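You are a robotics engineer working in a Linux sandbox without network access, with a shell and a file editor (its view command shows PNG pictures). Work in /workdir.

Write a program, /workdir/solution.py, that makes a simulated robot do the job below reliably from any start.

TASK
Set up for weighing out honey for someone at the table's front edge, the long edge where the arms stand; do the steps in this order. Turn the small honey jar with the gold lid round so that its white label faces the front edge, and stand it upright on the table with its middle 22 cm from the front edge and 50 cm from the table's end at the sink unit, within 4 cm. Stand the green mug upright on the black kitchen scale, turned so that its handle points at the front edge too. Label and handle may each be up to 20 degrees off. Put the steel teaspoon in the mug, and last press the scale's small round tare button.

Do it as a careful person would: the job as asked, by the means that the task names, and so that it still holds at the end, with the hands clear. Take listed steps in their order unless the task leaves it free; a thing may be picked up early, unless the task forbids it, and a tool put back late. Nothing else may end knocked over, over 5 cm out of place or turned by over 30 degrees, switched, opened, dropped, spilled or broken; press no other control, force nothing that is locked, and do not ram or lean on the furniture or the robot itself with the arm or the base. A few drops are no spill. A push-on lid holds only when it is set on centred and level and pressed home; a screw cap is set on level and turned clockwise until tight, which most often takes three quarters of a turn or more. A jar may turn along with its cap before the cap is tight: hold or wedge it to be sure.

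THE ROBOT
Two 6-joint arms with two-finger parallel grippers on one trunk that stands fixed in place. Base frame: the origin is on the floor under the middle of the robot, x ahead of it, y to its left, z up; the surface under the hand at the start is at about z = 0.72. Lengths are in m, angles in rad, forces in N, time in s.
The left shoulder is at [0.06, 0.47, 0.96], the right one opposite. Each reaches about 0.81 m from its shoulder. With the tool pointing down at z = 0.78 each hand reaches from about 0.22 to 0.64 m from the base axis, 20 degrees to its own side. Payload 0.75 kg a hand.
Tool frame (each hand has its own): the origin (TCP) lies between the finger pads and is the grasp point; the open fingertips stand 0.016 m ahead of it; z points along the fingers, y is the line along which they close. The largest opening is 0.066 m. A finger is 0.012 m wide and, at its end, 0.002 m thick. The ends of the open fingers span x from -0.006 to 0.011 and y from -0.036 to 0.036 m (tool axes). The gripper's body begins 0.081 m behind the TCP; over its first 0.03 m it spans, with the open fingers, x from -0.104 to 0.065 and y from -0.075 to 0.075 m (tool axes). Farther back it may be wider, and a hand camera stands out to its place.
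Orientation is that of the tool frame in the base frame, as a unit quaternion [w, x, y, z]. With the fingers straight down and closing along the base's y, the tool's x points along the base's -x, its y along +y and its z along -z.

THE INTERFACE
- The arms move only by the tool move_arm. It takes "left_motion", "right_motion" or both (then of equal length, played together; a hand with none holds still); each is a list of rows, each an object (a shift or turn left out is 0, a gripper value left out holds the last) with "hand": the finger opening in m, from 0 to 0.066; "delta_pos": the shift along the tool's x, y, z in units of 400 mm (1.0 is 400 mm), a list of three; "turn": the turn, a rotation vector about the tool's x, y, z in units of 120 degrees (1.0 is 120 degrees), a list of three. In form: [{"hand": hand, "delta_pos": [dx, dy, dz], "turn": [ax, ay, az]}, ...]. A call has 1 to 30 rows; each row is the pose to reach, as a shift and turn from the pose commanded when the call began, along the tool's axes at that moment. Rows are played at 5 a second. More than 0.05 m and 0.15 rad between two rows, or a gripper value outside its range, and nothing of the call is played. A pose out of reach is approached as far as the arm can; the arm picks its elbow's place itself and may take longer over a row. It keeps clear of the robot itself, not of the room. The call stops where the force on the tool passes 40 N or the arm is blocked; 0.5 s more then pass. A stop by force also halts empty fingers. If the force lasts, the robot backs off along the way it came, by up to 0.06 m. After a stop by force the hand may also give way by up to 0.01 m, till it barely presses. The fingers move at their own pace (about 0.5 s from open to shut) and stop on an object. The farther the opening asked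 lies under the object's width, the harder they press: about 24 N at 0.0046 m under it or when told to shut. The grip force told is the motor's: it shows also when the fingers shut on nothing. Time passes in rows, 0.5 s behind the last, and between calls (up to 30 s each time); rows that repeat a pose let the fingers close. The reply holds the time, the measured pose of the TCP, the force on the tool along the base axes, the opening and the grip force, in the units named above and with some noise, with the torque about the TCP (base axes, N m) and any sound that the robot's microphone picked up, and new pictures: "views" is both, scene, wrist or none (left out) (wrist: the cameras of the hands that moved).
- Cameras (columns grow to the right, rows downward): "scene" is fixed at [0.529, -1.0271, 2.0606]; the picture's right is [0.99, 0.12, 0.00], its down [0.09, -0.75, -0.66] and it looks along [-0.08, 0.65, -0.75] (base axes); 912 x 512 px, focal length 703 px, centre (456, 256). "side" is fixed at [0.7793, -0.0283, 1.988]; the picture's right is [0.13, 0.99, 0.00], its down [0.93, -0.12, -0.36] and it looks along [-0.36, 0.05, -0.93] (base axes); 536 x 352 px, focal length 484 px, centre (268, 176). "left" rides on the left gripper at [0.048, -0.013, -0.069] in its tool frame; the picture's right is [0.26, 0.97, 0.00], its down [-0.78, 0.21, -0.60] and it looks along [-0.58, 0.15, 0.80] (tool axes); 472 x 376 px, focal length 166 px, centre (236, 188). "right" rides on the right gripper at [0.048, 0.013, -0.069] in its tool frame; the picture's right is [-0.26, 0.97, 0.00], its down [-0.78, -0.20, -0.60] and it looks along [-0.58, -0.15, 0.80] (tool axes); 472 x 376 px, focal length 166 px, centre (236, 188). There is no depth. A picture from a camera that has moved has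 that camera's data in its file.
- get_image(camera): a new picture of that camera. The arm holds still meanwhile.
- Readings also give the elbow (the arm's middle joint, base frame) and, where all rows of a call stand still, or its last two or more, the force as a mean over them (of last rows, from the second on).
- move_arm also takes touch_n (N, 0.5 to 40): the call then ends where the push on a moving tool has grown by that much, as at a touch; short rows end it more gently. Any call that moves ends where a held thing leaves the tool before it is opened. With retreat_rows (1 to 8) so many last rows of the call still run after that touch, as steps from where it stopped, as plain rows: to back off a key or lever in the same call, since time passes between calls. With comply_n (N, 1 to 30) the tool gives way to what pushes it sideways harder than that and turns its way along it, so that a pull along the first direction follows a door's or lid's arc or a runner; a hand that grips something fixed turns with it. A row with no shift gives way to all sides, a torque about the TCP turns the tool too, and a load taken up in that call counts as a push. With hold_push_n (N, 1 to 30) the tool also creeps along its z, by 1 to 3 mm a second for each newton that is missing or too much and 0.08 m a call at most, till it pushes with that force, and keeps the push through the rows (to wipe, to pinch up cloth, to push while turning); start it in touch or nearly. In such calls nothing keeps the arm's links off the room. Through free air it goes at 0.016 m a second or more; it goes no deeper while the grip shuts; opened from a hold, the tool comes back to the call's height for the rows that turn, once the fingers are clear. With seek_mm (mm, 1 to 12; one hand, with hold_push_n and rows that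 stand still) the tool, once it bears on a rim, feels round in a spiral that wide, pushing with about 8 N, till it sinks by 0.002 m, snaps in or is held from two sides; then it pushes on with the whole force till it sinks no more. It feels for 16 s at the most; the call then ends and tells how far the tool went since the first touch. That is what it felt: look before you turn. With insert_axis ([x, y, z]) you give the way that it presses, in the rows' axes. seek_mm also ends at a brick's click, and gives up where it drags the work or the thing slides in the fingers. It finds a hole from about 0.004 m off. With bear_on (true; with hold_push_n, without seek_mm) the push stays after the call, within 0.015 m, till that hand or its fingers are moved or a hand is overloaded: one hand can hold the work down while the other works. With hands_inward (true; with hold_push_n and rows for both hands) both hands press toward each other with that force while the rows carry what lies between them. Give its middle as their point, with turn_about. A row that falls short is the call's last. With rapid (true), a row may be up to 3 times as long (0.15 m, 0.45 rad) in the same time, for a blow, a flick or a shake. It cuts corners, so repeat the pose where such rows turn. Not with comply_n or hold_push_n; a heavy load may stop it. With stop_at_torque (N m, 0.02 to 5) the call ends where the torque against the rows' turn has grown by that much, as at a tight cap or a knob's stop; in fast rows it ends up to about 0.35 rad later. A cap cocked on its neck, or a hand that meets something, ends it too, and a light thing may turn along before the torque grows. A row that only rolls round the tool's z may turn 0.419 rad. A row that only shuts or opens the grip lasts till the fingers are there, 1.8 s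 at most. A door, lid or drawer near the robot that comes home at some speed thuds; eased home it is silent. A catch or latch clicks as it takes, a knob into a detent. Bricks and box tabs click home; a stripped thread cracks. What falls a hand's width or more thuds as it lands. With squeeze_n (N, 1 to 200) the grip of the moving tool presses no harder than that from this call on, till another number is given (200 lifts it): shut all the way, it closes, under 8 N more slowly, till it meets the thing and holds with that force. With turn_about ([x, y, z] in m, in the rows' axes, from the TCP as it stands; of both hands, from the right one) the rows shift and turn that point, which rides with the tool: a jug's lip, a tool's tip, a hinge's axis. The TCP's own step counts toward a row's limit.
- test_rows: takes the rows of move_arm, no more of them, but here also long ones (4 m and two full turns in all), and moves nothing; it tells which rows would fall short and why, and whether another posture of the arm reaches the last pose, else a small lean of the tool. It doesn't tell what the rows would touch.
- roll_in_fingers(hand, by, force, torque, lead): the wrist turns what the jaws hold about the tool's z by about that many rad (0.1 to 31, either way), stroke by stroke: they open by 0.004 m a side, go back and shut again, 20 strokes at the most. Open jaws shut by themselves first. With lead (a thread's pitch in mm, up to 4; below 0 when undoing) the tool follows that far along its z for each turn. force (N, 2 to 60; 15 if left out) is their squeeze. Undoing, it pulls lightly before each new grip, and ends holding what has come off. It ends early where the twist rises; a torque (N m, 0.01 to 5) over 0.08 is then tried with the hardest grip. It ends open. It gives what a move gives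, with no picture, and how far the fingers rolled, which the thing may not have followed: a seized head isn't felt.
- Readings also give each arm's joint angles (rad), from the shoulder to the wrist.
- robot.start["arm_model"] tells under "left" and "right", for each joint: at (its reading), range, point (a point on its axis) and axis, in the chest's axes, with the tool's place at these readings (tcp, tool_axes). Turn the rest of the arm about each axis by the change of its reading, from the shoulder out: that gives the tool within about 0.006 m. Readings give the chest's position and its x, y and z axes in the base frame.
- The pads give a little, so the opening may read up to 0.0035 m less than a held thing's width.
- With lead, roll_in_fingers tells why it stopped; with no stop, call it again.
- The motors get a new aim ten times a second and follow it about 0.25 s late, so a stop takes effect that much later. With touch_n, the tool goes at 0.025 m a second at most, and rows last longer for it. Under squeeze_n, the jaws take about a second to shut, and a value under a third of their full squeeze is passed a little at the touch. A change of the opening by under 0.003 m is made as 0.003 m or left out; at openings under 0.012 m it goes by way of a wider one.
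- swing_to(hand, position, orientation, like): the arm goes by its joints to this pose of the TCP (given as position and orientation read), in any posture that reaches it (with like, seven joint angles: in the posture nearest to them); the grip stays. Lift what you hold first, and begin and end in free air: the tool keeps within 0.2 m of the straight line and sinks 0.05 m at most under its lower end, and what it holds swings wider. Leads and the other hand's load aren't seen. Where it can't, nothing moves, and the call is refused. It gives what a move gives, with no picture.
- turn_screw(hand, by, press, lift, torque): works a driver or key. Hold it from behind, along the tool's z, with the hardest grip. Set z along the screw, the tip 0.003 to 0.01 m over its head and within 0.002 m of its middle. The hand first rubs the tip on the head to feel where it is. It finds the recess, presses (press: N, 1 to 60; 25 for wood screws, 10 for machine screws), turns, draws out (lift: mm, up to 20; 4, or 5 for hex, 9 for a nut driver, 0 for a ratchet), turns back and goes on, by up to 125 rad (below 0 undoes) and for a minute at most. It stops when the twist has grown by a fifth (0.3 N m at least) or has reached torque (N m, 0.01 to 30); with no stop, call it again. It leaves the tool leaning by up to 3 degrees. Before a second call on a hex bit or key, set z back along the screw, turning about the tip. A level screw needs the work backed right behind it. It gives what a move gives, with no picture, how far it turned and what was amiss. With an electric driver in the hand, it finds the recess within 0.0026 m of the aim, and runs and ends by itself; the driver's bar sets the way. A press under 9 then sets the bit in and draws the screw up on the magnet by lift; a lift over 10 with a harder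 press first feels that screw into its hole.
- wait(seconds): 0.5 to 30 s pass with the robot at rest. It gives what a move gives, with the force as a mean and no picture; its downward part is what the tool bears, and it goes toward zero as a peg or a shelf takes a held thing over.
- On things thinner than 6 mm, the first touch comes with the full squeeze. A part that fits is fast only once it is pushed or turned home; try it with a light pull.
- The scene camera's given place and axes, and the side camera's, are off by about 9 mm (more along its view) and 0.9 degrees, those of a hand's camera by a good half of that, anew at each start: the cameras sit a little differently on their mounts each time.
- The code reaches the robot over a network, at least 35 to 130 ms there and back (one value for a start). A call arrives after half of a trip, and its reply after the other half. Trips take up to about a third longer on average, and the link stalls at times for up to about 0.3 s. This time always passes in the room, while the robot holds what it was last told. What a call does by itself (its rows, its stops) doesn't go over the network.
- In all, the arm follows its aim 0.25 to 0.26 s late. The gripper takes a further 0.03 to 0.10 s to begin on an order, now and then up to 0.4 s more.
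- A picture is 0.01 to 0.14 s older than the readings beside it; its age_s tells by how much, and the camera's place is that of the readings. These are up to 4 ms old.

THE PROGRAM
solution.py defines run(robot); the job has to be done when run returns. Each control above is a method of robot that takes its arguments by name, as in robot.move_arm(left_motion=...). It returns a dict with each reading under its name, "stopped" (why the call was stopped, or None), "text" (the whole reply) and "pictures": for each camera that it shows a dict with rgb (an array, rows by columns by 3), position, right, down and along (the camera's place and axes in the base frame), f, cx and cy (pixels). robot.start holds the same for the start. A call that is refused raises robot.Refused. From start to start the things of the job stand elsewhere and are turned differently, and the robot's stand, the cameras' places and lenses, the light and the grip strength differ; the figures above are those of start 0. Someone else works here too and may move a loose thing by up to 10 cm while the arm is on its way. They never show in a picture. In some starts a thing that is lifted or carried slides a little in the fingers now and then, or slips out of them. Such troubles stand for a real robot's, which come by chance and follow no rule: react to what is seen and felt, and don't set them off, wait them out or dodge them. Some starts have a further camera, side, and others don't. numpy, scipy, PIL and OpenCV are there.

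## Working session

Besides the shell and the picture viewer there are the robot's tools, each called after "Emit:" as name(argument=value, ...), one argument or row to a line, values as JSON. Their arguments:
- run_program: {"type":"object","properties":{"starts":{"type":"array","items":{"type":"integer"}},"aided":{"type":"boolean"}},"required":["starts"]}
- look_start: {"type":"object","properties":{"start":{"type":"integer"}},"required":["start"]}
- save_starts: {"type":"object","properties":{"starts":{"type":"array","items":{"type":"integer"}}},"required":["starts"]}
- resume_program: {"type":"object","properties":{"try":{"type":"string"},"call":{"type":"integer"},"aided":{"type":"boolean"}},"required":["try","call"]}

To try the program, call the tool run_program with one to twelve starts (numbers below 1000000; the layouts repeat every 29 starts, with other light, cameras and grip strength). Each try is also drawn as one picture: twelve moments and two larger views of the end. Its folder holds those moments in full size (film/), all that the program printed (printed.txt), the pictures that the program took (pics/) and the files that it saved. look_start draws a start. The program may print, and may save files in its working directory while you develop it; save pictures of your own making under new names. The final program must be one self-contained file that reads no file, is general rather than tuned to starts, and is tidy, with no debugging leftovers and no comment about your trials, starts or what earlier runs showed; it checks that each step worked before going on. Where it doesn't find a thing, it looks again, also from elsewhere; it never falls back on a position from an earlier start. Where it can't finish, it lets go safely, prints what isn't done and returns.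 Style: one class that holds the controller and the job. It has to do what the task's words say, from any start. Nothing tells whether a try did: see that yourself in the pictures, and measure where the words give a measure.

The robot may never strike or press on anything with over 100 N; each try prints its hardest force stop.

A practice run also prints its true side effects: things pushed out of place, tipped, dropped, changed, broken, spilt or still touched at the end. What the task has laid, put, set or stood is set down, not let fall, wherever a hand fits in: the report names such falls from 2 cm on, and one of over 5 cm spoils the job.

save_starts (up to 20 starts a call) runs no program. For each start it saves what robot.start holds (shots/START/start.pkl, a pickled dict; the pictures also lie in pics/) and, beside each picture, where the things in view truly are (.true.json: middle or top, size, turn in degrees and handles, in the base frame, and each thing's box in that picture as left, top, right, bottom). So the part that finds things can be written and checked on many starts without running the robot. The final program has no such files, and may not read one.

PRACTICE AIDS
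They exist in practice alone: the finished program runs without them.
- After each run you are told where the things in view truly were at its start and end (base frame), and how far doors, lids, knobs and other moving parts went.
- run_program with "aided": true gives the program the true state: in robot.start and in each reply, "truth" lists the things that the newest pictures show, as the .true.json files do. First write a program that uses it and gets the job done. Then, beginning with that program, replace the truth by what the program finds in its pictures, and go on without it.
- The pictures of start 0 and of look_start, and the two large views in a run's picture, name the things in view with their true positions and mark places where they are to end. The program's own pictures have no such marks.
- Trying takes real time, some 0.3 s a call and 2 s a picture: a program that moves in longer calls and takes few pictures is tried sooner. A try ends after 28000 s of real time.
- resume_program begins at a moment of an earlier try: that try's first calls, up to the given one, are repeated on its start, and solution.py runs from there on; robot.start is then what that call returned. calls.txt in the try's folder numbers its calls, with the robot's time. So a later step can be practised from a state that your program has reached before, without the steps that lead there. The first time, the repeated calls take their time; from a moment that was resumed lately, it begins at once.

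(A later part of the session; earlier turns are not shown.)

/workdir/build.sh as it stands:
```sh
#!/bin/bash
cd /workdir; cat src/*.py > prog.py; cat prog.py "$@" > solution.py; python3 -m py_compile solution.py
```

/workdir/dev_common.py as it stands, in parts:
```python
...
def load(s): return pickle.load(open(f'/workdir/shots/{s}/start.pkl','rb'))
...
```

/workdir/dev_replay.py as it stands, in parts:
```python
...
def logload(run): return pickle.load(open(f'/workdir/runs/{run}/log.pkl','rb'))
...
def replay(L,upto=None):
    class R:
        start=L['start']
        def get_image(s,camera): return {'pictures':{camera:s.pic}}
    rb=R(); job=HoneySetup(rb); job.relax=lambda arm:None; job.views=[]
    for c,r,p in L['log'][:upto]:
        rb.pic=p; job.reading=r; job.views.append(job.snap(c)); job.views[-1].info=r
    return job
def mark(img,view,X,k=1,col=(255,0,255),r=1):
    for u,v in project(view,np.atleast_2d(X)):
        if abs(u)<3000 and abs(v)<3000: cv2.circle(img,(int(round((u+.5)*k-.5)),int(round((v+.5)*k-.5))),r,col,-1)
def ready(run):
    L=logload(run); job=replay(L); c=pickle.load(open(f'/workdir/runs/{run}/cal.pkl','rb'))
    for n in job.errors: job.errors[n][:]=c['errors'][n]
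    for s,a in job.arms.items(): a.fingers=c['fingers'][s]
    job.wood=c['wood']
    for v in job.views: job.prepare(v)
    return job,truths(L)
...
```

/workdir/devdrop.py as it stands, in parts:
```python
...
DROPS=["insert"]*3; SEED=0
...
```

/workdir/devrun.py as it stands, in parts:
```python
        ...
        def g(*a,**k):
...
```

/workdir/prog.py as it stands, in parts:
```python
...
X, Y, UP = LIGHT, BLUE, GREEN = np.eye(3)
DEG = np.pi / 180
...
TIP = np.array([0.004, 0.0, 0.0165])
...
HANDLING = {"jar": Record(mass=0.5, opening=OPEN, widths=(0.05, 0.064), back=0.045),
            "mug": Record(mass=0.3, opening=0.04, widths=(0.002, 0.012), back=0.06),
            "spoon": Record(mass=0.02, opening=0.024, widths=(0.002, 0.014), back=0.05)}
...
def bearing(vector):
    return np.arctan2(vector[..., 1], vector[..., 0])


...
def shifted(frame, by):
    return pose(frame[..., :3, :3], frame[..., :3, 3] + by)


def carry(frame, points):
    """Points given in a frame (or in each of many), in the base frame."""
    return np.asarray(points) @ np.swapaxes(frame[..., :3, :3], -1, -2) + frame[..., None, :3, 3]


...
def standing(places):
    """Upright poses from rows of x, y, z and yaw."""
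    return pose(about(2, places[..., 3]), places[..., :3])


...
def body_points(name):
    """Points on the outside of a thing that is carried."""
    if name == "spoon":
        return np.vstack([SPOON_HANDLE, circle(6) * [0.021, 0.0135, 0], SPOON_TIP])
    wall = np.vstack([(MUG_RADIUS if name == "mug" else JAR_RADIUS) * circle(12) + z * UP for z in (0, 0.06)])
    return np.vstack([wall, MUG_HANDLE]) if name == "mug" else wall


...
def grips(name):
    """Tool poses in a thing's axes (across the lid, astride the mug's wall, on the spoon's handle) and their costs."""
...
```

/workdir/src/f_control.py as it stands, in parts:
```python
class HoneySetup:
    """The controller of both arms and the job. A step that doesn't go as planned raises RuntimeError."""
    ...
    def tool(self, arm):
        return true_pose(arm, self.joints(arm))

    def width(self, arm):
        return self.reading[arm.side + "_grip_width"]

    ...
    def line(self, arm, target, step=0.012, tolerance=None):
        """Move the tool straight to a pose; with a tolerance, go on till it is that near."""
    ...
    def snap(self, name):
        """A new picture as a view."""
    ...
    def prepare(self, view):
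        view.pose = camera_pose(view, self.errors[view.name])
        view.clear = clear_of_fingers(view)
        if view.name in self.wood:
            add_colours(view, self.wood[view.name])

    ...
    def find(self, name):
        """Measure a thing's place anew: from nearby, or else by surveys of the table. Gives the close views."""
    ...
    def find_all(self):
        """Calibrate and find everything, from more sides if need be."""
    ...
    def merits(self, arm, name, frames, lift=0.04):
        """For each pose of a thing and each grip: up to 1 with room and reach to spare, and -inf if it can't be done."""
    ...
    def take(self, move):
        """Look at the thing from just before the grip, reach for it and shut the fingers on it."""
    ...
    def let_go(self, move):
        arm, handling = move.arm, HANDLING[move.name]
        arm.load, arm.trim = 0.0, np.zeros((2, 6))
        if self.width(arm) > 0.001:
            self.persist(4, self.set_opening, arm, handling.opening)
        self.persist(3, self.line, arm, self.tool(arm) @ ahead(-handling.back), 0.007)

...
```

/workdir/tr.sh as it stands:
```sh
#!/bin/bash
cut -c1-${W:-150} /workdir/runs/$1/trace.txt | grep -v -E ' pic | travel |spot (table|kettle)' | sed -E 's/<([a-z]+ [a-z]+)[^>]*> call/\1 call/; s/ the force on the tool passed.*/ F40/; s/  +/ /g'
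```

Emit:
run_program(
  starts=[2,5,7,10,12,13],
  aided=true,
)

```text
start 2: the program ran to its end; ended at 436 s after 208 calls; force stops 0; side effects: none; picture: runs/015_start2/film.png
truly, at the start (base frame, m): honey jar middle [0.513, 0.198, 0.768], turned -31.0 degrees; pale worktable top top [0.578, 0.41, 0.72], turned -90.0 degrees; mug middle [0.488, -0.17, 0.767], turned 0.0 degrees; kitchen scale pan top [0.418, 0.0, 0.738], turned -90.0 degrees; teaspoon middle [0.446, 0.353, 0.727], turned 57.0 degrees; kitchen scale tare button middle [0.314, -0.055, 0.739], slid to -0.0 (shut 0.0, open 0.002); lid middle [0.513, 0.198, 0.812], turned -31.0 degrees; kitchen scale middle [0.4, 0.0, 0.729], turned -90.0 degrees; tear strip middle [0.671, -0.101, 0.725], turned -90.0 degrees; tear strip middle [0.672, -0.2, 0.725], turned -90.0 degrees
truly, at the end (base frame, m): honey jar middle [0.426, 0.18, 0.768], turned -90.0 degrees; pale worktable top top [0.578, 0.41, 0.72], turned -90.0 degrees; mug middle [0.405, 0.0, 0.785], turned 179.0 degrees; kitchen scale pan top [0.418, 0.0, 0.738], turned -90.0 degrees; teaspoon middle [0.375, 0.07, 0.737], turned 69.0 degrees; kitchen scale tare button middle [0.314, -0.055, 0.739], slid to -0.0 (shut 0.0, open 0.002); kettle switch middle [0.522, 0.548, 0.937], turned to 0.0 degrees (shut 0.0, open 14.0); sponge middle [0.45, -0.67, 0.926]; kettle lid middle [0.609, 0.609, 0.926], turned to -0.0 degrees (shut 0.0, open 78.0); lid middle [0.426, 0.18, 0.812], turned -90.0 degrees; top left sink unit drawer middle [0.581, -0.554, 0.789], slid to 0.0 (shut 0.0, open 0.475)
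truly, parts that move: kitchen scale tare button slides from 0 (shut) to 2 (open) mm: -0 at the start, -0 to -0 on the way, -0 at the end; top left sink unit drawer slides from 0 (shut) to 475 (open) mm: 0 at the start, 0 to 0 on the way, 0 at the end; kettle switch turns from 0 (shut) to 14 (open) degrees: 0 at the start, 0 to 0 on the way, 0 at the end; kettle lid turns from 0 (shut) to 78 (open) degrees: -0 at the start, -0 to -0 on the way, -0 at the end; second left sink unit drawer slides from 0 (shut) to 475 (open) mm: 0 at the start, 0 to 0 on the way, 0 at the end
Trying again: the mug is not where it was
Trying again: dev drop
Trying again: no way to move the spoon
Trying again: no way to move the spoon
Trying again: no way to move the spoon
Trying again: no way to move the spoon
Trying again: no way to move the spoon
Trying again: no way to move the spoon
Trying again: no way to move the spoon
Trying again: no way to move the spoon
Giving up: no way to move the spoon. Not done: put the spoon in the mug; press the tare button.

start 5: the program ran to its end; ended at 623 s after 379 calls; force stops 0; side effects: none; picture: runs/015_start5/film.png
truly, at the start (base frame, m): honey jar middle [0.584, 0.051, 0.768], turned -58.0 degrees; pale worktable top top [0.578, 0.36, 0.72], turned -90.0 degrees; mug middle [0.466, -0.271, 0.767], turned 45.0 degrees; kitchen scale pan top [0.418, -0.05, 0.738], turned -90.0 degrees; teaspoon middle [0.397, 0.282, 0.727], turned -142.0 degrees; kitchen scale tare button middle [0.314, -0.105, 0.739], slid to -0.0 (shut 0.0, open 0.002); lid middle [0.584, 0.051, 0.812], turned -58.0 degrees; kitchen scale middle [0.4, -0.05, 0.729], turned -90.0 degrees; kettle switch middle [0.522, 0.498, 0.937],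 turned to 0.0 degrees (shut 0.0, open 14.0)
truly, at the end (base frame, m): honey jar middle [0.428, 0.129, 0.768], turned -91.0 degrees; pale worktable top top [0.578, 0.36, 0.72], turned -90.0 degrees; mug middle [0.4, -0.052, 0.785], turned 180.0 degrees; kitchen scale pan top [0.418, -0.05, 0.738], turned -90.0 degrees; teaspoon middle [0.412, -0.073, 0.809], turned 88.0 degrees; kitchen scale tare button middle [0.314, -0.105, 0.739], slid to -0.0 (shut 0.0, open 0.002); kettle switch middle [0.522, 0.498, 0.937], turned to 0.0 degrees (shut 0.0, open 14.0); sponge middle [0.45, -0.72, 0.926]; kettle lid middle [0.609, 0.559, 0.926], turned to -0.0 degrees (shut 0.0, open 78.0); electric kettle middle [0.58, 0.539, 0.829], turned -145.0 degrees
truly, parts that move: kitchen scale tare button slides from 0 (shut) to 2 (open) mm: -0 at the start, -0 to 2 on the way, -0 at the end; kettle switch turns from 0 (shut) to 14 (open) degrees: 0 at the start, 0 to 0 on the way, 0 at the end; kettle lid turns from 0 (shut) to 78 (open) degrees: -0 at the start, -0 to -0 on the way, -0 at the end; top left sink unit drawer slides from 0 (shut) to 475 (open) mm: 0 at the start, 0 to 0 on the way, 0 at the end; second left sink unit drawer slides from 0 (shut) to 475 (open) mm: 0 at the start, 0 to 0 on the way, 0 at the end
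Trying again: dev drop
Trying again: dev drop
Trying again: the spoon is not in the grip
Trying again: the spoon is not in the grip
Trying again: dev drop

start 7: the program ran to its end; ended at 500 s after 301 calls; force stops 0; side effects: none; picture: runs/015_start7/film.png
truly, at the start (base frame, m): honey jar middle [0.531, 0.101, 0.768], turned -88.0 degrees; pale worktable top top [0.578, 0.36, 0.72], turned -90.0 degrees; mug middle [0.46, -0.238, 0.767], turned 99.0 degrees; kitchen scale pan top [0.418, -0.05, 0.738], turned -90.0 degrees; teaspoon middle [0.363, 0.294, 0.727], turned 93.0 degrees; kitchen scale tare button middle [0.314, -0.105, 0.739], slid to -0.0 (shut 0.0, open 0.002); kitchen scale middle [0.4, -0.05, 0.729], turned -90.0 degrees; lid middle [0.531, 0.101, 0.812], turned -88.0 degrees
truly, at the end (base frame, m): honey jar middle [0.431, 0.127, 0.768], turned -90.0 degrees; pale worktable top top [0.578, 0.36, 0.72], turned -90.0 degrees; mug middle [0.399, -0.053, 0.785], turned -179.0 degrees; teaspoon middle [0.379, 0.386, 0.727], turned 92.0 degrees; kitchen scale tare button middle [0.314, -0.105, 0.739], slid to -0.0 (shut 0.0, open 0.002); kettle switch middle [0.522, 0.498, 0.937], turned to 0.0 degrees (shut 0.0, open 14.0); sponge middle [0.45, -0.72, 0.926]; kettle lid middle [0.609, 0.559, 0.926], turned to -0.0 degrees (shut 0.0, open 78.0)
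truly, parts that move: kitchen scale tare button slides from 0 (shut) to 2 (open) mm: -0 at the start, -0 to -0 on the way, -0 at the end; kettle switch turns from 0 (shut) to 14 (open) degrees: 0 at the start, 0 to 0 on the way, 0 at the end; kettle lid turns from 0 (shut) to 78 (open) degrees: -0 at the start, -0 to -0 on the way, -0 at the end; top left sink unit drawer slides from 0 (shut) to 475 (open) mm: 0 at the start, 0 to 0 on the way, 0 at the end; second left sink unit drawer slides from 0 (shut) to 475 (open) mm: 0 at the start, 0 to 0 on the way, 0 at the end
Trying again: the spoon is not where it was
Trying again: the spoon is not where it was
Trying again: the spoon is not where it was
Trying again: the spoon is not where it was
Trying again: the spoon is not where it was
Trying again: the spoon is not where it was
Trying again: the spoon is not where it was
Trying again: the spoon is not where it was
Trying again: the spoon is not where it was
Giving up: the spoon is not where it was. Not done: put the spoon in the mug; press the tare button.

start 10: the program ran to its end; ended at 621 s after 368 calls; force stops 0; side effects: none; picture: runs/015_start10/film.png
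truly, at the start (base frame, m): honey jar middle [0.521, 0.147, 0.768], turned -153.0 degrees; pale worktable top top [0.578, 0.41, 0.72], turned -90.0 degrees; mug middle [0.479, -0.171, 0.767], turned 111.0 degrees; kitchen scale pan top [0.418, 0.0, 0.738], turned -90.0 degrees; teaspoon middle [0.504, 0.388, 0.727], turned -173.0 degrees; kitchen scale tare button middle [0.314, -0.055, 0.739], slid to -0.0 (shut 0.0, open 0.002); lid middle [0.521, 0.147, 0.812], turned -153.0 degrees; kitchen scale middle [0.4, 0.0, 0.729], turned -90.0 degrees; tear strip middle [0.671, -0.1, 0.725], turned -90.0 degrees
truly, at the end (base frame, m): honey jar middle [0.425, 0.18, 0.768], turned -89.0 degrees; pale worktable top top [0.578, 0.41, 0.72], turned -90.0 degrees; mug middle [0.403, 0.003, 0.785], turned 179.0 degrees; kitchen scale pan top [0.418, 0.0, 0.738], turned -90.0 degrees; teaspoon middle [0.418, -0.019, 0.81], turned 95.0 degrees; kitchen scale tare button middle [0.314, -0.055, 0.739], slid to -0.0 (shut 0.0, open 0.002); kettle switch middle [0.522, 0.548, 0.937], turned to 0.0 degrees (shut 0.0, open 14.0); sponge middle [0.45, -0.67, 0.926]; lid middle [0.425, 0.18, 0.812], turned -89.0 degrees; kettle lid middle [0.609, 0.609, 0.926], turned to -0.0 degrees (shut 0.0, open 78.0); top left sink unit drawer middle [0.581, -0.554, 0.789], slid to 0.0 (shut 0.0, open 0.475)
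truly, parts that move: kitchen scale tare button slides from 0 (shut) to 2 (open) mm: -0 at the start, -0 to 2 on the way, -0 at the end; top left sink unit drawer slides from 0 (shut) to 475 (open) mm: 0 at the start, 0 to 0 on the way, 0 at the end; kettle switch turns from 0 (shut) to 14 (open) degrees: 0 at the start, 0 to 0 on the way, 0 at the end; kettle lid turns from 0 (shut) to 78 (open) degrees: -0 at the start, -0 to -0 on the way, -0 at the end; second left sink unit drawer slides from 0 (shut) to 475 (open) mm: 0 at the start, 0 to 0 on the way, 0 at the end
Trying again: dev drop
Trying again: dev drop
Trying again: dev drop

start 12: the program ran to its end; ended at 2968 s after 1506 calls; force stops 0; side effects: teaspoon was dropped, not set down; picture: runs/015_start12/film.png
truly, at the start (base frame, m): honey jar middle [0.525, 0.105, 0.768], turned 145.0 degrees; pale worktable top top [0.578, 0.36, 0.72], turned -90.0 degrees; mug middle [0.453, -0.229, 0.767], turned -123.0 degrees; kitchen scale pan top [0.418, -0.05, 0.738], turned -90.0 degrees; teaspoon middle [0.345, 0.286, 0.727], turned 87.0 degrees; kitchen scale tare button middle [0.314, -0.105, 0.739], slid to -0.0 (shut 0.0, open 0.002); lid middle [0.525, 0.105, 0.812], turned 145.0 degrees; kitchen scale middle [0.4, -0.05, 0.729], turned -90.0 degrees
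truly, at the end (base frame, m): honey jar middle [0.427, 0.125, 0.768], turned -93.0 degrees; pale worktable top top [0.578, 0.36, 0.72], turned -90.0 degrees; mug middle [0.402, -0.049, 0.785], turned 176.0 degrees; kitchen scale pan top [0.418, -0.05, 0.738], turned -90.0 degrees; teaspoon middle [0.373, -0.028, 0.802], turned 104.0 degrees; kitchen scale tare button middle [0.314, -0.105, 0.739], slid to -0.0 (shut 0.0, open 0.002); kettle switch middle [0.522, 0.498, 0.937], turned to 0.0 degrees (shut 0.0, open 14.0); sponge middle [0.45, -0.72, 0.926]; kettle lid middle [0.609, 0.559, 0.926], turned to -0.0 degrees (shut 0.0, open 78.0); electric kettle middle [0.58, 0.539, 0.829], turned -145.0 degrees
truly, parts that move: kitchen scale tare button slides from 0 (shut) to 2 (open) mm: -0 at the start, -0 to -0 on the way, -0 at the end; kettle switch turns from 0 (shut) to 14 (open) degrees: 0 at the start, 0 to 0 on the way, 0 at the end; kettle lid turns from 0 (shut) to 78 (open) degrees: -0 at the start, -0 to -0 on the way, -0 at the end; top left sink unit drawer slides from 0 (shut) to 475 (open) mm: 0 at the start, 0 to 0 on the way, 0 at the end
Trying again: dev drop
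Trying again: the spoon is not to be seen
Trying again: the spoon is not where it was
Trying again: the spoon is not to be seen
Trying again: the spoon is not to be seen
Trying again: the spoon is not to be seen
Trying again: the spoon is not to be seen
Trying again: the spoon is not to be seen
Trying again: the spoon is not to be seen
Giving up: the spoon is not to be seen. Not done: turn the jar and stand it in its place; stand the mug on the scale; put the spoon in the mug; press the tare button.

start 13: the program ran to its end; ended at 539 s after 306 calls; force stops 0; side effects: none; picture: runs/015_start13/film.png
truly, at the start (base frame, m): honey jar middle [0.572, 0.098, 0.768], turned 50.0 degrees; pale worktable top top [0.578, 0.41, 0.72], turned -90.0 degrees; mug middle [0.497, -0.16, 0.767], turned -15.0 degrees; kitchen scale pan top [0.418, 0.0, 0.738], turned -90.0 degrees; teaspoon middle [0.471, 0.378, 0.727], turned -48.0 degrees; kitchen scale tare button middle [0.314, -0.055, 0.739], slid to -0.0 (shut 0.0, open 0.002); kitchen scale middle [0.4, 0.0, 0.729], turned -90.0 degrees; lid middle [0.572, 0.098, 0.812], turned 50.0 degrees; tear strip middle [0.671, -0.101, 0.725], turned -90.0 degrees; tear strip middle [0.672, -0.2, 0.725], turned -90.0 degrees
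truly, at the end (base frame, m): honey jar middle [0.431, 0.18, 0.768], turned -90.0 degrees; pale worktable top top [0.578, 0.41, 0.72], turned -90.0 degrees; mug middle [0.404, 0.002, 0.785], turned 177.0 degrees; kitchen scale pan top [0.418, 0.0, 0.738], turned -90.0 degrees; teaspoon middle [0.413, -0.015, 0.808], turned 72.0 degrees; kitchen scale tare button middle [0.314, -0.055, 0.739], slid to -0.0 (shut 0.0, open 0.002); kettle switch middle [0.522, 0.548, 0.937], turned to 0.0 degrees (shut 0.0, open 14.0); sponge middle [0.45, -0.67, 0.926]; kettle lid middle [0.609, 0.609, 0.926], turned to -0.0 degrees (shut 0.0, open 78.0); lid middle [0.431, 0.18, 0.812], turned -90.0 degrees
truly, parts that move: kitchen scale tare button slides from 0 (shut) to 2 (open) mm: -0 at the start, -0 to 1.2 on the way, -0 at the end; top left sink unit drawer slides from 0 (shut) to 475 (open) mm: 0 at the start, 0 to 0 on the way, 0 at the end; kettle switch turns from 0 (shut) to 14 (open) degrees: 0 at the start, 0 to 0 on the way, 0 at the end; kettle lid turns from 0 (shut) to 78 (open) degrees: -0 at the start, -0 to -0 on the way, -0 at the end
Trying again: dev drop
Trying again: stopped in row 1 (left hand): the held thing left the tool; the commanded pose is now the measured one
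Trying again: stopped in row 6 (left hand): the held thing left the tool; the commanded pose is now the measured one
Trying again: dev drop
```

```bash
cd /workdir
./tr.sh 015_start7 | sed -n '/put spoon/,$p' | grep -E "spot|plan" | head -9; echo; ./tr.sh 015_start13 | sed -n '/dev drop/,$p' | grep -E "spot spoon|plan|lower|set_open|STOP" | cut -c1-120| head -40
```

```text
 255.9 plan spoon -> <spoon left tilt 0 yaw 180 end [421.2 -57.8 766.1 90. ] merit 1.25>
 281.6 spot spoon 0.03 -> None
 294.6 spot spoon -> [382.4 430.2 720. 93. ] score 0.77 seen 1.84 doubt 0
 294.6 plan spoon -> <spoon left tilt -15 yaw 180 end [422.7 -62.5 768.5 105. ] merit 1.70>
 301.2 spot spoon 0.03 -> [386.2 449.9 720. 90.6] score 0.60 seen 0.47 doubt 0
 315.5 spot spoon -> [385.8 429.3 720. 90.8] score 0.80 seen 2.00 doubt 0
 315.5 plan spoon -> <spoon left tilt -15 yaw 180 end [422.7 -62.5 768.5 105. ] merit 1.70>
 324.0 spot spoon 0.03 -> [385.8 449.3 720. 90.7] score 0.62 seen 0.47 doubt 0
 338.8 spot spoon -> [385.2 428.9 720. 91.5] score 0.81 seen 1.89 doubt 0

 313.8 STOP dev drop
 333.5 spot spoon -> [504. 335.8 720. -52.8] score 0.74 seen 2.00 doubt 0
 333.5 plan spoon -> <spoon left tilt 0 yaw 180 end [424.1 -2.6 766.1 75. ] merit 1.48>
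 345.9 spot spoon 0.03 -> [505.2 334.3 720. -53. ] score 0.77 seen 0.53 doubt 0
 354.3 lower left 0.012 0.002 None tips [456.4 402.8 719.2] F [-8.6, 0.6, 13.4] calls 7
 357.1 set_opening left 0.0 w 6.7 f 32.9
 358.9 STOP stopped in row 1 (left hand): the held thing left the tool; the commanded pose is now the measured one
 371.2 spot spoon -> [512.6 349.3 720. -51.1] score 0.68 seen 1.95 doubt 0
 371.2 plan spoon -> <spoon left tilt 0 yaw 180 end [424.1 -2.6 766.1 75. ] merit 1.25>
 378.2 spot spoon 0.03 -> [511.3 351.4 720. -50.7] score 0.73 seen 0.63 doubt 0
 385.9 lower left 0.012 0.002 None tips [458. 418.1 719.4] F [-12.8, 2.2, 13.1] calls 6
 388.8 set_opening left 0.0 w 7.3 f 32.9
 388.8 STOP stopped in row 6 (left hand): the held thing left the tool; the commanded pose is now the measured one
 402.1 spot spoon -> [510. 352.9 720. -51.1] score 0.69 seen 2.00 doubt 0
 402.1 plan spoon -> <spoon left tilt 0 yaw 180 end [424.1 -2.6 766.1 75. ] merit 1.23>
 412.3 spot spoon 0.03 -> [507.7 353.5 720. -52.4] score 0.78 seen 0.63 doubt 0
 420.8 lower left 0.012 0.002 None tips [457.3 422.2 719.3] F [-9.5, 1.9, 14.7] calls 7
 423.7 set_opening left 0.0 w 7.0 f 33.3
 443.2 STOP dev drop
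 507.6 set_opening right 0.0 w 0.0 f 26.2
 518.5 lower right 0.016 0.006 None tips [319.2 -58.2 741.2] F [-3.0, -4.9, 7.8] calls 7
 524.0 set_opening right 0.066 w 65.9 f 0.0
```

```bash
cd /workdir && cat > pv.py <<'E'
# pv.py RUN:idx,idx ... [-c name] crop round a true thing
from dev_replay import *
import sys
ims=[]; crop=None; K=2.5; H=80
for a in sys.argv[1:]:
    if ':' not in a: crop=a; continue
    run,idx=a.split(':'); L=logload(run); idx=[int(i) for i in idx.split(',')]
    job=replay(dict(start=L['start'],log=[L['log'][i] for i in idx])); c=pickle.load(open(f'runs/{run}/cal.pkl','rb'))
    for n in job.errors: job.errors[n][:]=c['errors'][n]
    for s,a in job.arms.items(): a.fingers=c['fingers'][s]
    job.wood=c['wood']
    for i,v in zip(idx,job.views):
        job.prepare(v); im=np.uint8(np.clip(v.rgb*1.2,0,255)); pl=v.info['places']
        if 'spoon' in pl: mark(im,v,carry(standing(pl['spoon']),body_points('spoon')),r=0)
        im=cv2.resize(im,(472,376)); cv2.putText(im,'%s %d'%(run,i),(5,15),0,.5,(255,255,255)); ims.append(im)
while len(ims)%4: ims.append(ims[0]*0)
cv2.imwrite('v/a.png',np.vstack([np.hstack(ims[i:i+4]) for i in range(0,len(ims),4)])[...,::-1])
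E
for r in 015_start7 015_start12 015_start2; do grep -E " pic |dev drop|put spoon|spot spoon +0.03" runs/$r/trace.txt | sed -n '/put spoon/,$p' | head -22 | sed -E 's/ +/ /g; s/^ ?[0-9.]+ //; s/pic //' | cut -c1-22 | tr '\n' ';'; echo; done
```

```text
put spoon call 133;31 scene;32 right;33 side;34 left;spot spoon 0.03 -> Non;put spoon call 147;35 left;36 left;37 scene;38 right;39 side;40 left;spot spoon 0.03 -> [38;put spoon call 163;41 left;42 left;43 scene;44 right;45 side;46 left;spot spoon 0.03 -> [38;
put spoon call 140;31 scene;32 right;33 side;34 left;spot spoon 0.03 -> [34;35 left;STOP dev drop;TROUBLE in travel dev ;TROUBLE in insert dev ;TROUBLE in make dev dr;TROUBLE in put dev dro;put spoon call 169;36 right;37 right;38 right;39 right;40 right;41 right;42 left;43 left;44 left;
put spoon call 152;38 scene;39 right;40 side;41 left;spot spoon 0.03 -> [47;42 left;STOP dev drop;TROUBLE in travel dev ;TROUBLE in insert dev ;TROUBLE in make dev dr;TROUBLE in put dev dro;put spoon call 182;43 left;44 left;45 left;46 left;47 left;48 left;put spoon call 205;put spoon call 205;put spoon call 205;
```

```bash
cd /workdir && python3 pv.py 015_start7:40,41 015_start12:36,37,38,39 015_start2:43,44,45,46,47,48; grep -E "spot spoon" runs/015_start2/trace.txt | tail -4 | cut -c1-100
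```

```text
 318.2       spot spoon   0.03 -> [473.7 388.2 720.   56.2] score 0.64 seen 0.74 doubt 0
 385.6       spot spoon   -> None
 390.2       spot spoon   -> None
 394.9       spot spoon   -> [392.5 111.2 720.   66.3] score 0.42 seen 3.59 doubt 0
```

View /workdir/v/a.png

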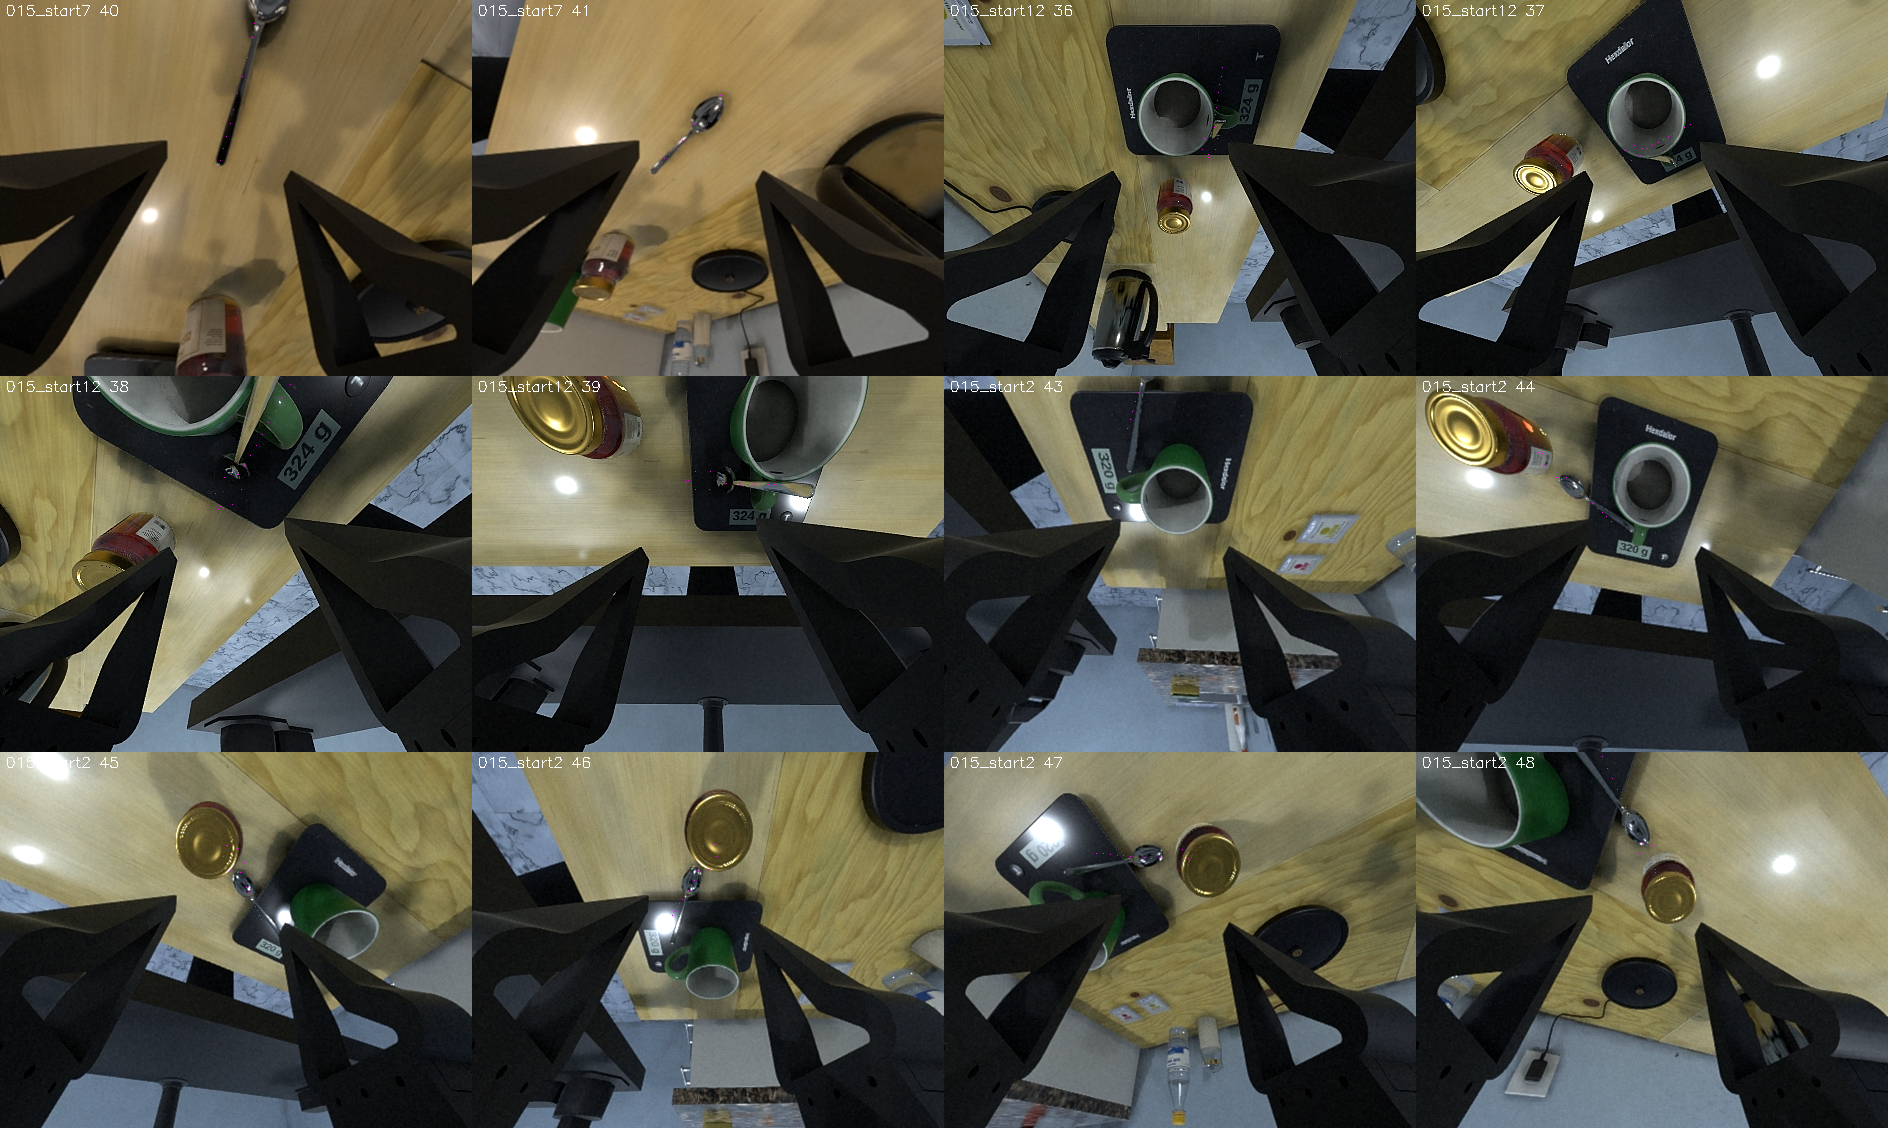

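```bash
cd /workdir && ./tr.sh 015_start13 | sed -n '/^ *345.9/,/^ *403/p' | grep -v -E "TROUBLE|look_again|find " | cut -c1-110; python3 - <<'E'
from dev_replay import *
L=logload('015_start13'); last=None
for i,(c,r,p) in enumerate(L['log']):
    for t in r.get('truth',[]):
        if t['name']=='teaspoon':
            s=(t['centre'],t['yaw'],t['tilt'],t['foot_top_z'],t['handles'])
            if s!=last: print(i,r['time'],s)
            last=s
E
grep -n -A3 "357\.\|358\." runs/015_start13/calls.txt | cut -c1-200 | head
```

```text
 345.9 spot spoon 0.03 -> [505.2 334.3 720. -53. ] score 0.77 seen 0.53 doubt 0
 347.4 line left 0.008 0.0015 miss [ 0.1 -1. -0.7] calls 1 w 24.3
 348.6 line left 0.005 0.002 miss [ 0.6 -0.5 0.1] calls 1 w 24.3
 354.3 lower left 0.012 0.002 None tips [456.4 402.8 719.2] F [-8.6, 0.6, 13.4] calls 7
 357.1 set_opening left 0.0 w 6.7 f 32.9
 357.1 insert spoon left call 190
 358.9 line left 0.007 miss [ 0.9 -0.2 -0.5] calls 1 w 8.4
 358.9 STOP stopped in row 1 (left hand): the held thing left the tool; the commanded pose is now the measured
 359.9 give_back spoon left call 192
 359.9 let_go spoon left call 192
 362.9 line left 0.007 miss [ 0.6 -0.8 1.6] calls 2 w 0.0
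 362.9 put spoon call 194
 371.2 spot spoon -> [512.6 349.3 720. -51.1] score 0.68 seen 1.95 doubt 0
 371.2 plan spoon -> <spoon left tilt 0 yaw 180 end [424.1 -2.6 766.1 75. ] merit 1.25>
 371.2 make spoon left call 200
 371.2 take spoon left call 200
 376.1 glance spoon left call 201
 378.2 spot spoon 0.03 -> [511.3 351.4 720. -50.7] score 0.73 seen 0.63 doubt 0
 379.8 line left 0.008 0.0015 miss [-0.8 0.8 -0.3] calls 1 w 24.0
 381.1 line left 0.005 0.002 miss [ 0.2 -0.4 1. ] calls 1 w 24.0
 385.9 lower left 0.012 0.002 None tips [458. 418.1 719.4] F [-12.8, 2.2, 13.1] calls 6
 388.8 set_opening left 0.0 w 7.3 f 32.9
 388.8 insert spoon left call 217
 388.8 STOP stopped in row 6 (left hand): the held thing left the tool; the commanded pose is now the measured
 391.0 give_back spoon left call 218
 391.0 let_go spoon left call 218
 394.1 line left 0.007 miss [ 0.8 -0.3 1.6] calls 2 w 0.0
 394.1 put spoon call 220
 402.1 spot spoon -> [510. 352.9 720. -51.1] score 0.69 seen 2.00 doubt 0
 402.1 plan spoon -> <spoon left tilt 0 yaw 180 end [424.1 -2.6 766.1 75. ] merit 1.23>
 402.1 make spoon left call 226
 402.1 take spoon left call 226
 410.2 glance spoon left call 228
 412.3 spot spoon 0.03 -> [507.7 353.5 720. -52.4] score 0.78 seen 0.63 doubt 0
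 413.9 line left 0.008 0.0015 miss [ 0.2 0.8 -0.2] calls 1 w 24.0
 415.1 line left 0.005 0.002 miss [ 0.7 -1.6 -0.7] calls 1 w 24.0
 420.8 lower left 0.012 0.002 None tips [457.3 422.2 719.3] F [-9.5, 1.9, 14.7] calls 7
 423.7 set_opening left 0.0 w 7.0 f 33.3
 423.7 insert spoon left call 245
 425.5 line left 0.007 miss [0.1 0.1 0.1] calls 1 w 7.0
 442.1 glance spoon left call 253
 443.2 STOP dev drop
 443.2 SOUND heard: thud
 446.3 give_back spoon left call 258
 446.3 let_go spoon left call 258
 449.3 line left 0.007 miss [ 5.8 -0.9 0.1] calls 2 w 0.0
 449.3 put spoon call 260
 473.2 spot mug -> [424.8 -2.2 738. 176. ] score 0.60 seen 1.39 doubt 6
 473.2 tare call 269
 504.4 spot panel 0.012 -> [403.7 -3. 720. 0.7] score 0.86 seen 1.00 doubt 0
 507.6 set_opening right 0.0 w 0.0 f 26.2
 509.8 line right 0.008 0.0015 miss [ 1.1 -0.6 0.3] calls 2 w 0.0
 512.9 line right 0.005 0.0015 miss [ 0. -0.3 -0.3] calls 3 w 0.0
 517.7 SOUND heard: click
 518.5 lower right 0.016 0.006 None tips [319.2 -58.2 741.2] F [-3.0, -4.9, 7.8] calls 7
 520.6 line right 0.008 miss [-2.3 -0.1 1.6] calls 1 w 0.0
 524.0 set_opening right 0.066 w 65.9 f 0.0
 537.0 glance call 300
0 17.2 ([0.471, 0.378, 0.727], -48.0, 0, [0.72, 0.734], [[0.458, 0.392, 0.727]])
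35 313.8 ([0.472, 0.38, 0.761], -49.0, 1, [0.753, 0.768], [[0.459, 0.394, 0.76]])
36 328.9 ([0.473, 0.379, 0.727], -51.0, 18, [0.716, 0.739], [[0.461, 0.394, 0.727]])
42 366.6 ([0.48, 0.39, 0.727], -51.0, 0, [0.72, 0.734], [[0.468, 0.405, 0.727]])
48 397.5 ([0.477, 0.394, 0.727], -50.0, 18, [0.716, 0.739], [[0.465, 0.409, 0.727]])
54 426.3 ([0.48, 0.396, 0.762], -51.0, 17, [0.751, 0.774], [[0.468, 0.411, 0.762]])
55 442.1 ([0.419, -0.002, 0.917], 81.0, 74, [0.847, 0.987], [[0.418, -0.008, 0.936]])
57 443.2 ([0.419, -0.002, 0.917], 82.0, 74, [0.847, 0.987], [[0.418, -0.008, 0.935]])
59 458.2 ([0.413, -0.015, 0.808], 72.0, 66, [0.74, 0.876], [[0.411, -0.023, 0.825]])
190:190 357.1 s move_arm
191:191 358.9 s move_arm
192-192 359.9 s move_arm
193-193 360.7 s swing_to
194-194 362.9 s move_arm
```

```bash
cd /workdir && cat > devgrip.py <<'E'


import pickle, traceback
def run(robot):
    global SPOON_GRIP
    job=HoneySetup(robot); res=[]; extra={}
    class Spy:
        start=robot.start; Refused=robot.Refused; truth=None
        def move_arm(s,**k): return robot.move_arm(**k,**extra)
        def swing_to(s,**k): return robot.swing_to(**k)
        def get_image(s,camera):
            r=robot.get_image(camera=camera); s.truth=[t for t in r.get('truth',[]) if t['name']=='teaspoon']; return r
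    job.robot=Spy(); job.glance=lambda m:None; HANDLING['spoon'].back=.08
    rng=np.random.default_rng(int(abs(robot.start['left_position'][0])*1e5))
    job.find_all()
    combos=[(a,q) for a in (-.086,-.074) for q in (200,12)]*4
    for along,squeeze in combos:
        rec=dict(along=along,squeeze=squeeze); res.append(rec)
        try:
            SPOON_GRIP=along; extra['squeeze_n']=squeeze
            tools,costs=grips('spoon'); arm=job.arms['left']
            m=job.merits(arm,'spoon',standing(job.places['spoon'][None]))[0]-costs+rng.random(len(costs))*.5
            m[50:]=-np.inf; m[np.arange(100)%5>0]=-np.inf; g=tools[m.argmax()]
            move=Record(name='spoon',arm=arm,grip=g); rec['tilt']=round(np.degrees(np.arcsin(-g[2,0]))); rec['yaw']=round(bearing(-g[:3,0])/DEG)
            try:
                job.take(move); rec['before']=job.robot.truth; rec['w0']=job.width(arm); rec['f']=job.reading['left_finger_force']; rec['z']=carry(job.tool(arm),[TIP])[0,2]
                t0=job.tool(arm)
                job.line(arm,shifted(t0,.035*UP),.007); rec['w1']=job.width(arm)
                job.snap('left'); rec['a']=(job.robot.truth,job.tool(arm))
                for k in range(2):
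                    job.line(arm,shifted(t0,.04*UP+.05*Y*(-1)**k),.015)
                job.line(arm,shifted(t0,.03*UP),.015); rec['w2']=job.width(arm)
                job.snap('left'); rec['b']=(job.robot.truth,job.tool(arm))
            except RuntimeError as e: rec['trouble']=str(e)[:70]
            extra['squeeze_n']=200
            job.let_go(move); job.find('spoon')
        except Exception: rec['error']=traceback.format_exc()[-200:]
    pickle.dump(res,open('res.pkl','wb'))
E
./build.sh devgrip.py; ./tr.sh 015_start5 | sed -n '/dev drop/,$p' | grep -E "plan|lower|set_opening left 0.0 |STOP" | cut -c1-120| head -14
```

```text
 299.4 STOP dev drop
 315.8 plan spoon -> <spoon left tilt -15 yaw 180 end [413.2 -57.8 768.5 75. ] merit 1.70>
 334.9 lower left 0.012 0.002 None tips [469.2 252.3 721.4] F [-10.9, 5.2, 9.5] calls 7
 337.7 set_opening left 0.0 w 7.5 f 27.0
 340.3 STOP dev drop
 355.7 plan spoon -> <spoon left tilt -15 yaw 180 end [413.2 -57.8 768.5 75. ] merit 1.70>
 374.9 lower left 0.012 0.002 None tips [466.7 255.5 721.5] F [-11.7, 5.8, 11.0] calls 7
 377.7 set_opening left 0.0 w 0.0 f 20.6
 389.9 plan spoon -> <spoon left tilt 28 yaw -0 end [420.2 -53.8 768.5 165. ] merit 1.40>
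 411.9 lower left 0.012 0.002 None tips [473.3 248.9 723.4] F [-9.0, 4.1, 8.5] calls 6
 414.7 set_opening left 0.0 w 1.4 f 27.4
 434.2 plan spoon -> <spoon left tilt -15 yaw 180 end [413.2 -57.8 768.5 75. ] merit 1.40>
 457.2 lower left 0.012 0.002 None tips [474.8 252.8 721.1] F [-16.5, 5.2, 12.6] calls 7
 460.0 set_opening left 0.0 w 7.1 f 27.0
```

Emit:
run_program(
  starts=[13,8,4,0],
  aided=true,
)

```text
start 13: the program ran to its end; ended at 789 s after 516 calls; force stops 0; side effects: none; picture: runs/016_start13/film.png
truly, at the start (base frame, m): honey jar middle [0.572, 0.098, 0.768], turned 50.0 degrees; pale worktable top top [0.578, 0.41, 0.72], turned -90.0 degrees; mug middle [0.497, -0.16, 0.767], turned -15.0 degrees; kitchen scale pan top [0.418, 0.0, 0.738], turned -90.0 degrees; teaspoon middle [0.471, 0.378, 0.727], turned -48.0 degrees; kitchen scale tare button middle [0.314, -0.055, 0.739], slid to -0.0 (shut 0.0, open 0.002); kitchen scale middle [0.4, 0.0, 0.729], turned -90.0 degrees; lid middle [0.572, 0.098, 0.812], turned 50.0 degrees; tear strip middle [0.671, -0.101, 0.725], turned -90.0 degrees; tear strip middle [0.672, -0.2, 0.725], turned -90.0 degrees
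truly, at the end (base frame, m): honey jar middle [0.572, 0.098, 0.768], turned 50.0 degrees; pale worktable top top [0.578, 0.41, 0.72], turned -90.0 degrees; mug middle [0.497, -0.16, 0.767], turned -15.0 degrees; kitchen scale pan top [0.418, 0.0, 0.738], turned -90.0 degrees; teaspoon middle [0.493, 0.434, 0.727], turned -56.0 degrees; kitchen scale tare button middle [0.314, -0.055, 0.739], slid to -0.0 (shut 0.0, open 0.002); kettle switch middle [0.522, 0.554, 0.937], turned to 0.0 degrees (shut 0.0, open 14.0); electric kettle middle [0.582, 0.593, 0.829], turned -147.0 degrees; kettle base middle [0.68, 0.27, 0.732], turned -90.0 degrees; lid middle [0.572, 0.098, 0.812], turned 50.0 degrees; sponge middle [0.45, -0.67, 0.926]; kitchen scale middle [0.4, 0.0, 0.729], turned -90.0 degrees; kettle base cord middle [0.883, 0.185, 0.741]
truly, parts that move: kitchen scale tare button slides from 0 (shut) to 2 (open) mm: -0 at the start, -0 to -0 on the way, -0 at the end; top left sink unit drawer slides from 0 (shut) to 475 (open) mm: 0 at the start, 0 to 0 on the way, 0 at the end; kettle switch turns from 0 (shut) to 14 (open) degrees: 0 at the start, 0 to 0 on the way, 0 at the end; kettle lid turns from 0 (shut) to 78 (open) degrees: -0 at the start, -0 to -0 on the way, -0 at the end

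start 8: the program ran to its end; ended at 843 s after 582 calls; force stops 0; side effects: none; picture: runs/016_start8/film.png
truly, at the start (base frame, m): honey jar middle [0.572, 0.023, 0.768], turned 139.0 degrees; pale worktable top top [0.578, 0.36, 0.72], turned -90.0 degrees; mug middle [0.477, -0.307, 0.767], turned 112.0 degrees; kitchen scale pan top [0.418, -0.05, 0.738], turned -90.0 degrees; teaspoon middle [0.317, 0.3, 0.727], turned 167.0 degrees; kitchen scale tare button middle [0.314, -0.105, 0.739], slid to -0.0 (shut 0.0, open 0.002); lid middle [0.572, 0.023, 0.812], turned 139.0 degrees; kitchen scale middle [0.4, -0.05, 0.729], turned -90.0 degrees; tear strip middle [0.672, -0.25, 0.725], turned -90.0 degrees; tear strip middle [0.671, -0.15, 0.725], turned -90.0 degrees; drink sachet middle [0.713, -0.25, 0.725], turned -90.0 degrees; drink sachet middle [0.712, -0.15, 0.725], turned -90.0 degrees
truly, at the end (base frame, m): honey jar middle [0.572, 0.023, 0.768], turned 139.0 degrees; pale worktable top top [0.578, 0.36, 0.72], turned -90.0 degrees; mug middle [0.477, -0.307, 0.767], turned 112.0 degrees; kitchen scale pan top [0.418, -0.05, 0.738], turned -90.0 degrees; teaspoon middle [0.414, 0.298, 0.728], turned 162.0 degrees; kitchen scale tare button middle [0.314, -0.105, 0.739], slid to -0.0 (shut 0.0, open 0.002); kettle switch middle [0.522, 0.498, 0.937], turned to 0.0 degrees (shut 0.0, open 14.0); electric kettle middle [0.58, 0.539, 0.829], turned -145.0 degrees; kettle lid middle [0.609, 0.559, 0.926], turned to -0.0 degrees (shut 0.0, open 78.0); kettle base middle [0.68, 0.22, 0.732], turned -90.0 degrees; lid middle [0.572, 0.023, 0.812], turned 139.0 degrees; sponge middle [0.45, -0.72, 0.926]; kitchen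 scale middle [0.4, -0.05, 0.729], turned -90.0 degrees
truly, parts that move: kitchen scale tare button slides from 0 (shut) to 2 (open) mm: -0 at the start, -0 to -0 on the way, -0 at the end; top left sink unit drawer slides from 0 (shut) to 475 (open) mm: 0 at the start, 0 to 0 on the way, 0 at the end; kettle switch turns from 0 (shut) to 14 (open) degrees: 0 at the start, 0 to 0 on the way, 0 at the end; kettle lid turns from 0 (shut) to 78 (open) degrees: -0 at the start, -0 to -0 on the way, -0 at the end

start 4: the program ran to its end; ended at 889 s after 582 calls; force stops 0; side effects: none; picture: runs/016_start4/film.png
truly, at the start (base frame, m): honey jar middle [0.531, 0.15, 0.768], turned 11.0 degrees; pale worktable top top [0.578, 0.36, 0.72], turned -90.0 degrees; mug middle [0.474, -0.272, 0.767], turned -104.0 degrees; kitchen scale pan top [0.418, -0.05, 0.738], turned -90.0 degrees; teaspoon middle [0.374, 0.257, 0.727], turned -83.0 degrees; kitchen scale tare button middle [0.314, -0.105, 0.739], slid to -0.0 (shut 0.0, open 0.002); kettle switch middle [0.522, 0.498, 0.937], turned to 0.0 degrees (shut 0.0, open 14.0); kettle lid middle [0.609, 0.559, 0.926], turned to -0.0 degrees (shut 0.0, open 78.0); electric kettle middle [0.58, 0.539, 0.829], turned -145.0 degrees; kitchen scale middle [0.4, -0.05, 0.729], turned -90.0 degrees
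truly, at the end (base frame, m): honey jar middle [0.531, 0.15, 0.768], turned 11.0 degrees; pale worktable top top [0.578, 0.36, 0.72], turned -90.0 degrees; mug middle [0.474, -0.272, 0.767], turned -104.0 degrees; kitchen scale pan top [0.418, -0.05, 0.738], turned -90.0 degrees; teaspoon middle [0.404, 0.195, 0.727], turned -86.0 degrees; kitchen scale tare button middle [0.314, -0.105, 0.739], slid to -0.0 (shut 0.0, open 0.002); lid middle [0.531, 0.15, 0.812], turned 11.0 degrees; kitchen scale middle [0.4, -0.05, 0.729], turned -90.0 degrees; kettle base middle [0.68, 0.22, 0.732], turned -90.0 degrees; sponge middle [0.45, -0.72, 0.926]; kettle switch middle [0.522, 0.498, 0.937], turned to 0.0 degrees (shut 0.0, open 14.0); tear strip middle [0.671, -0.151, 0.725], turned -90.0 degrees; electric kettle middle [0.58, 0.539, 0.829], turned -145.0 degrees
truly, parts that move: kitchen scale tare button slides from 0 (shut) to 2 (open) mm: -0 at the start, -0 to -0 on the way, -0 at the end; kettle switch turns from 0 (shut) to 14 (open) degrees: 0 at the start, 0 to 0 on the way, 0 at the end; kettle lid turns from 0 (shut) to 78 (open) degrees: -0 at the start, -0 to -0 on the way, -0 at the end; top left sink unit drawer slides from 0 (shut) to 475 (open) mm: 0 at the start, 0 to 0 on the way, 0 at the end

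start 0: the program ran to its end; ended at 786 s after 552 calls; force stops 0; side effects: none; picture: runs/016_start0/film.png
truly, at the start (base frame, m): honey jar middle [0.585, 0.06, 0.768], turned -52.0 degrees; pale worktable top top [0.578, 0.36, 0.72], turned -90.0 degrees; mug middle [0.489, -0.249, 0.767], turned -18.0 degrees; kitchen scale pan top [0.418, -0.05, 0.738], turned -90.0 degrees; teaspoon middle [0.367, 0.281, 0.727], turned 44.0 degrees; kitchen scale tare button middle [0.314, -0.105, 0.739], slid to -0.0 (shut 0.0, open 0.002); kitchen scale middle [0.4, -0.05, 0.729], turned -90.0 degrees; lid middle [0.585, 0.06, 0.812], turned -52.0 degrees; tear strip middle [0.671, -0.151, 0.725], turned -90.0 degrees; kettle switch middle [0.522, 0.498, 0.937], turned to 0.0 degrees (shut 0.0, open 14.0)
truly, at the end (base frame, m): honey jar middle [0.585, 0.06, 0.768], turned -52.0 degrees; pale worktable top top [0.578, 0.36, 0.72], turned -90.0 degrees; mug middle [0.489, -0.249, 0.767], turned -18.0 degrees; kitchen scale pan top [0.418, -0.05, 0.738], turned -90.0 degrees; teaspoon middle [0.381, 0.246, 0.728], turned 50.0 degrees; kitchen scale tare button middle [0.314, -0.105, 0.739], slid to -0.0 (shut 0.0, open 0.002); lid middle [0.585, 0.06, 0.812], turned -52.0 degrees; kettle switch middle [0.522, 0.498, 0.937], turned to 0.0 degrees (shut 0.0, open 14.0); kettle base middle [0.68, 0.22, 0.732], turned -90.0 degrees; kitchen scale middle [0.4, -0.05, 0.729], turned -90.0 degrees; electric kettle middle [0.58, 0.539, 0.829], turned -145.0 degrees; kettle lid middle [0.609, 0.559, 0.926], turned to -0.0 degrees (shut 0.0, open 78.0)
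truly, parts that move: kitchen scale tare button slides from 0 (shut) to 2 (open) mm: -0 at the start, -0 to -0 on the way, -0 at the end; kettle switch turns from 0 (shut) to 14 (open) degrees: 0 at the start, 0 to 0 on the way, 0 at the end; kettle lid turns from 0 (shut) to 78 (open) degrees: -0 at the start, -0 to -0 on the way, -0 at the end; top left sink unit drawer slides from 0 (shut) to 475 (open) mm: 0 at the start, 0 to 0 on the way, 0 at the end
```

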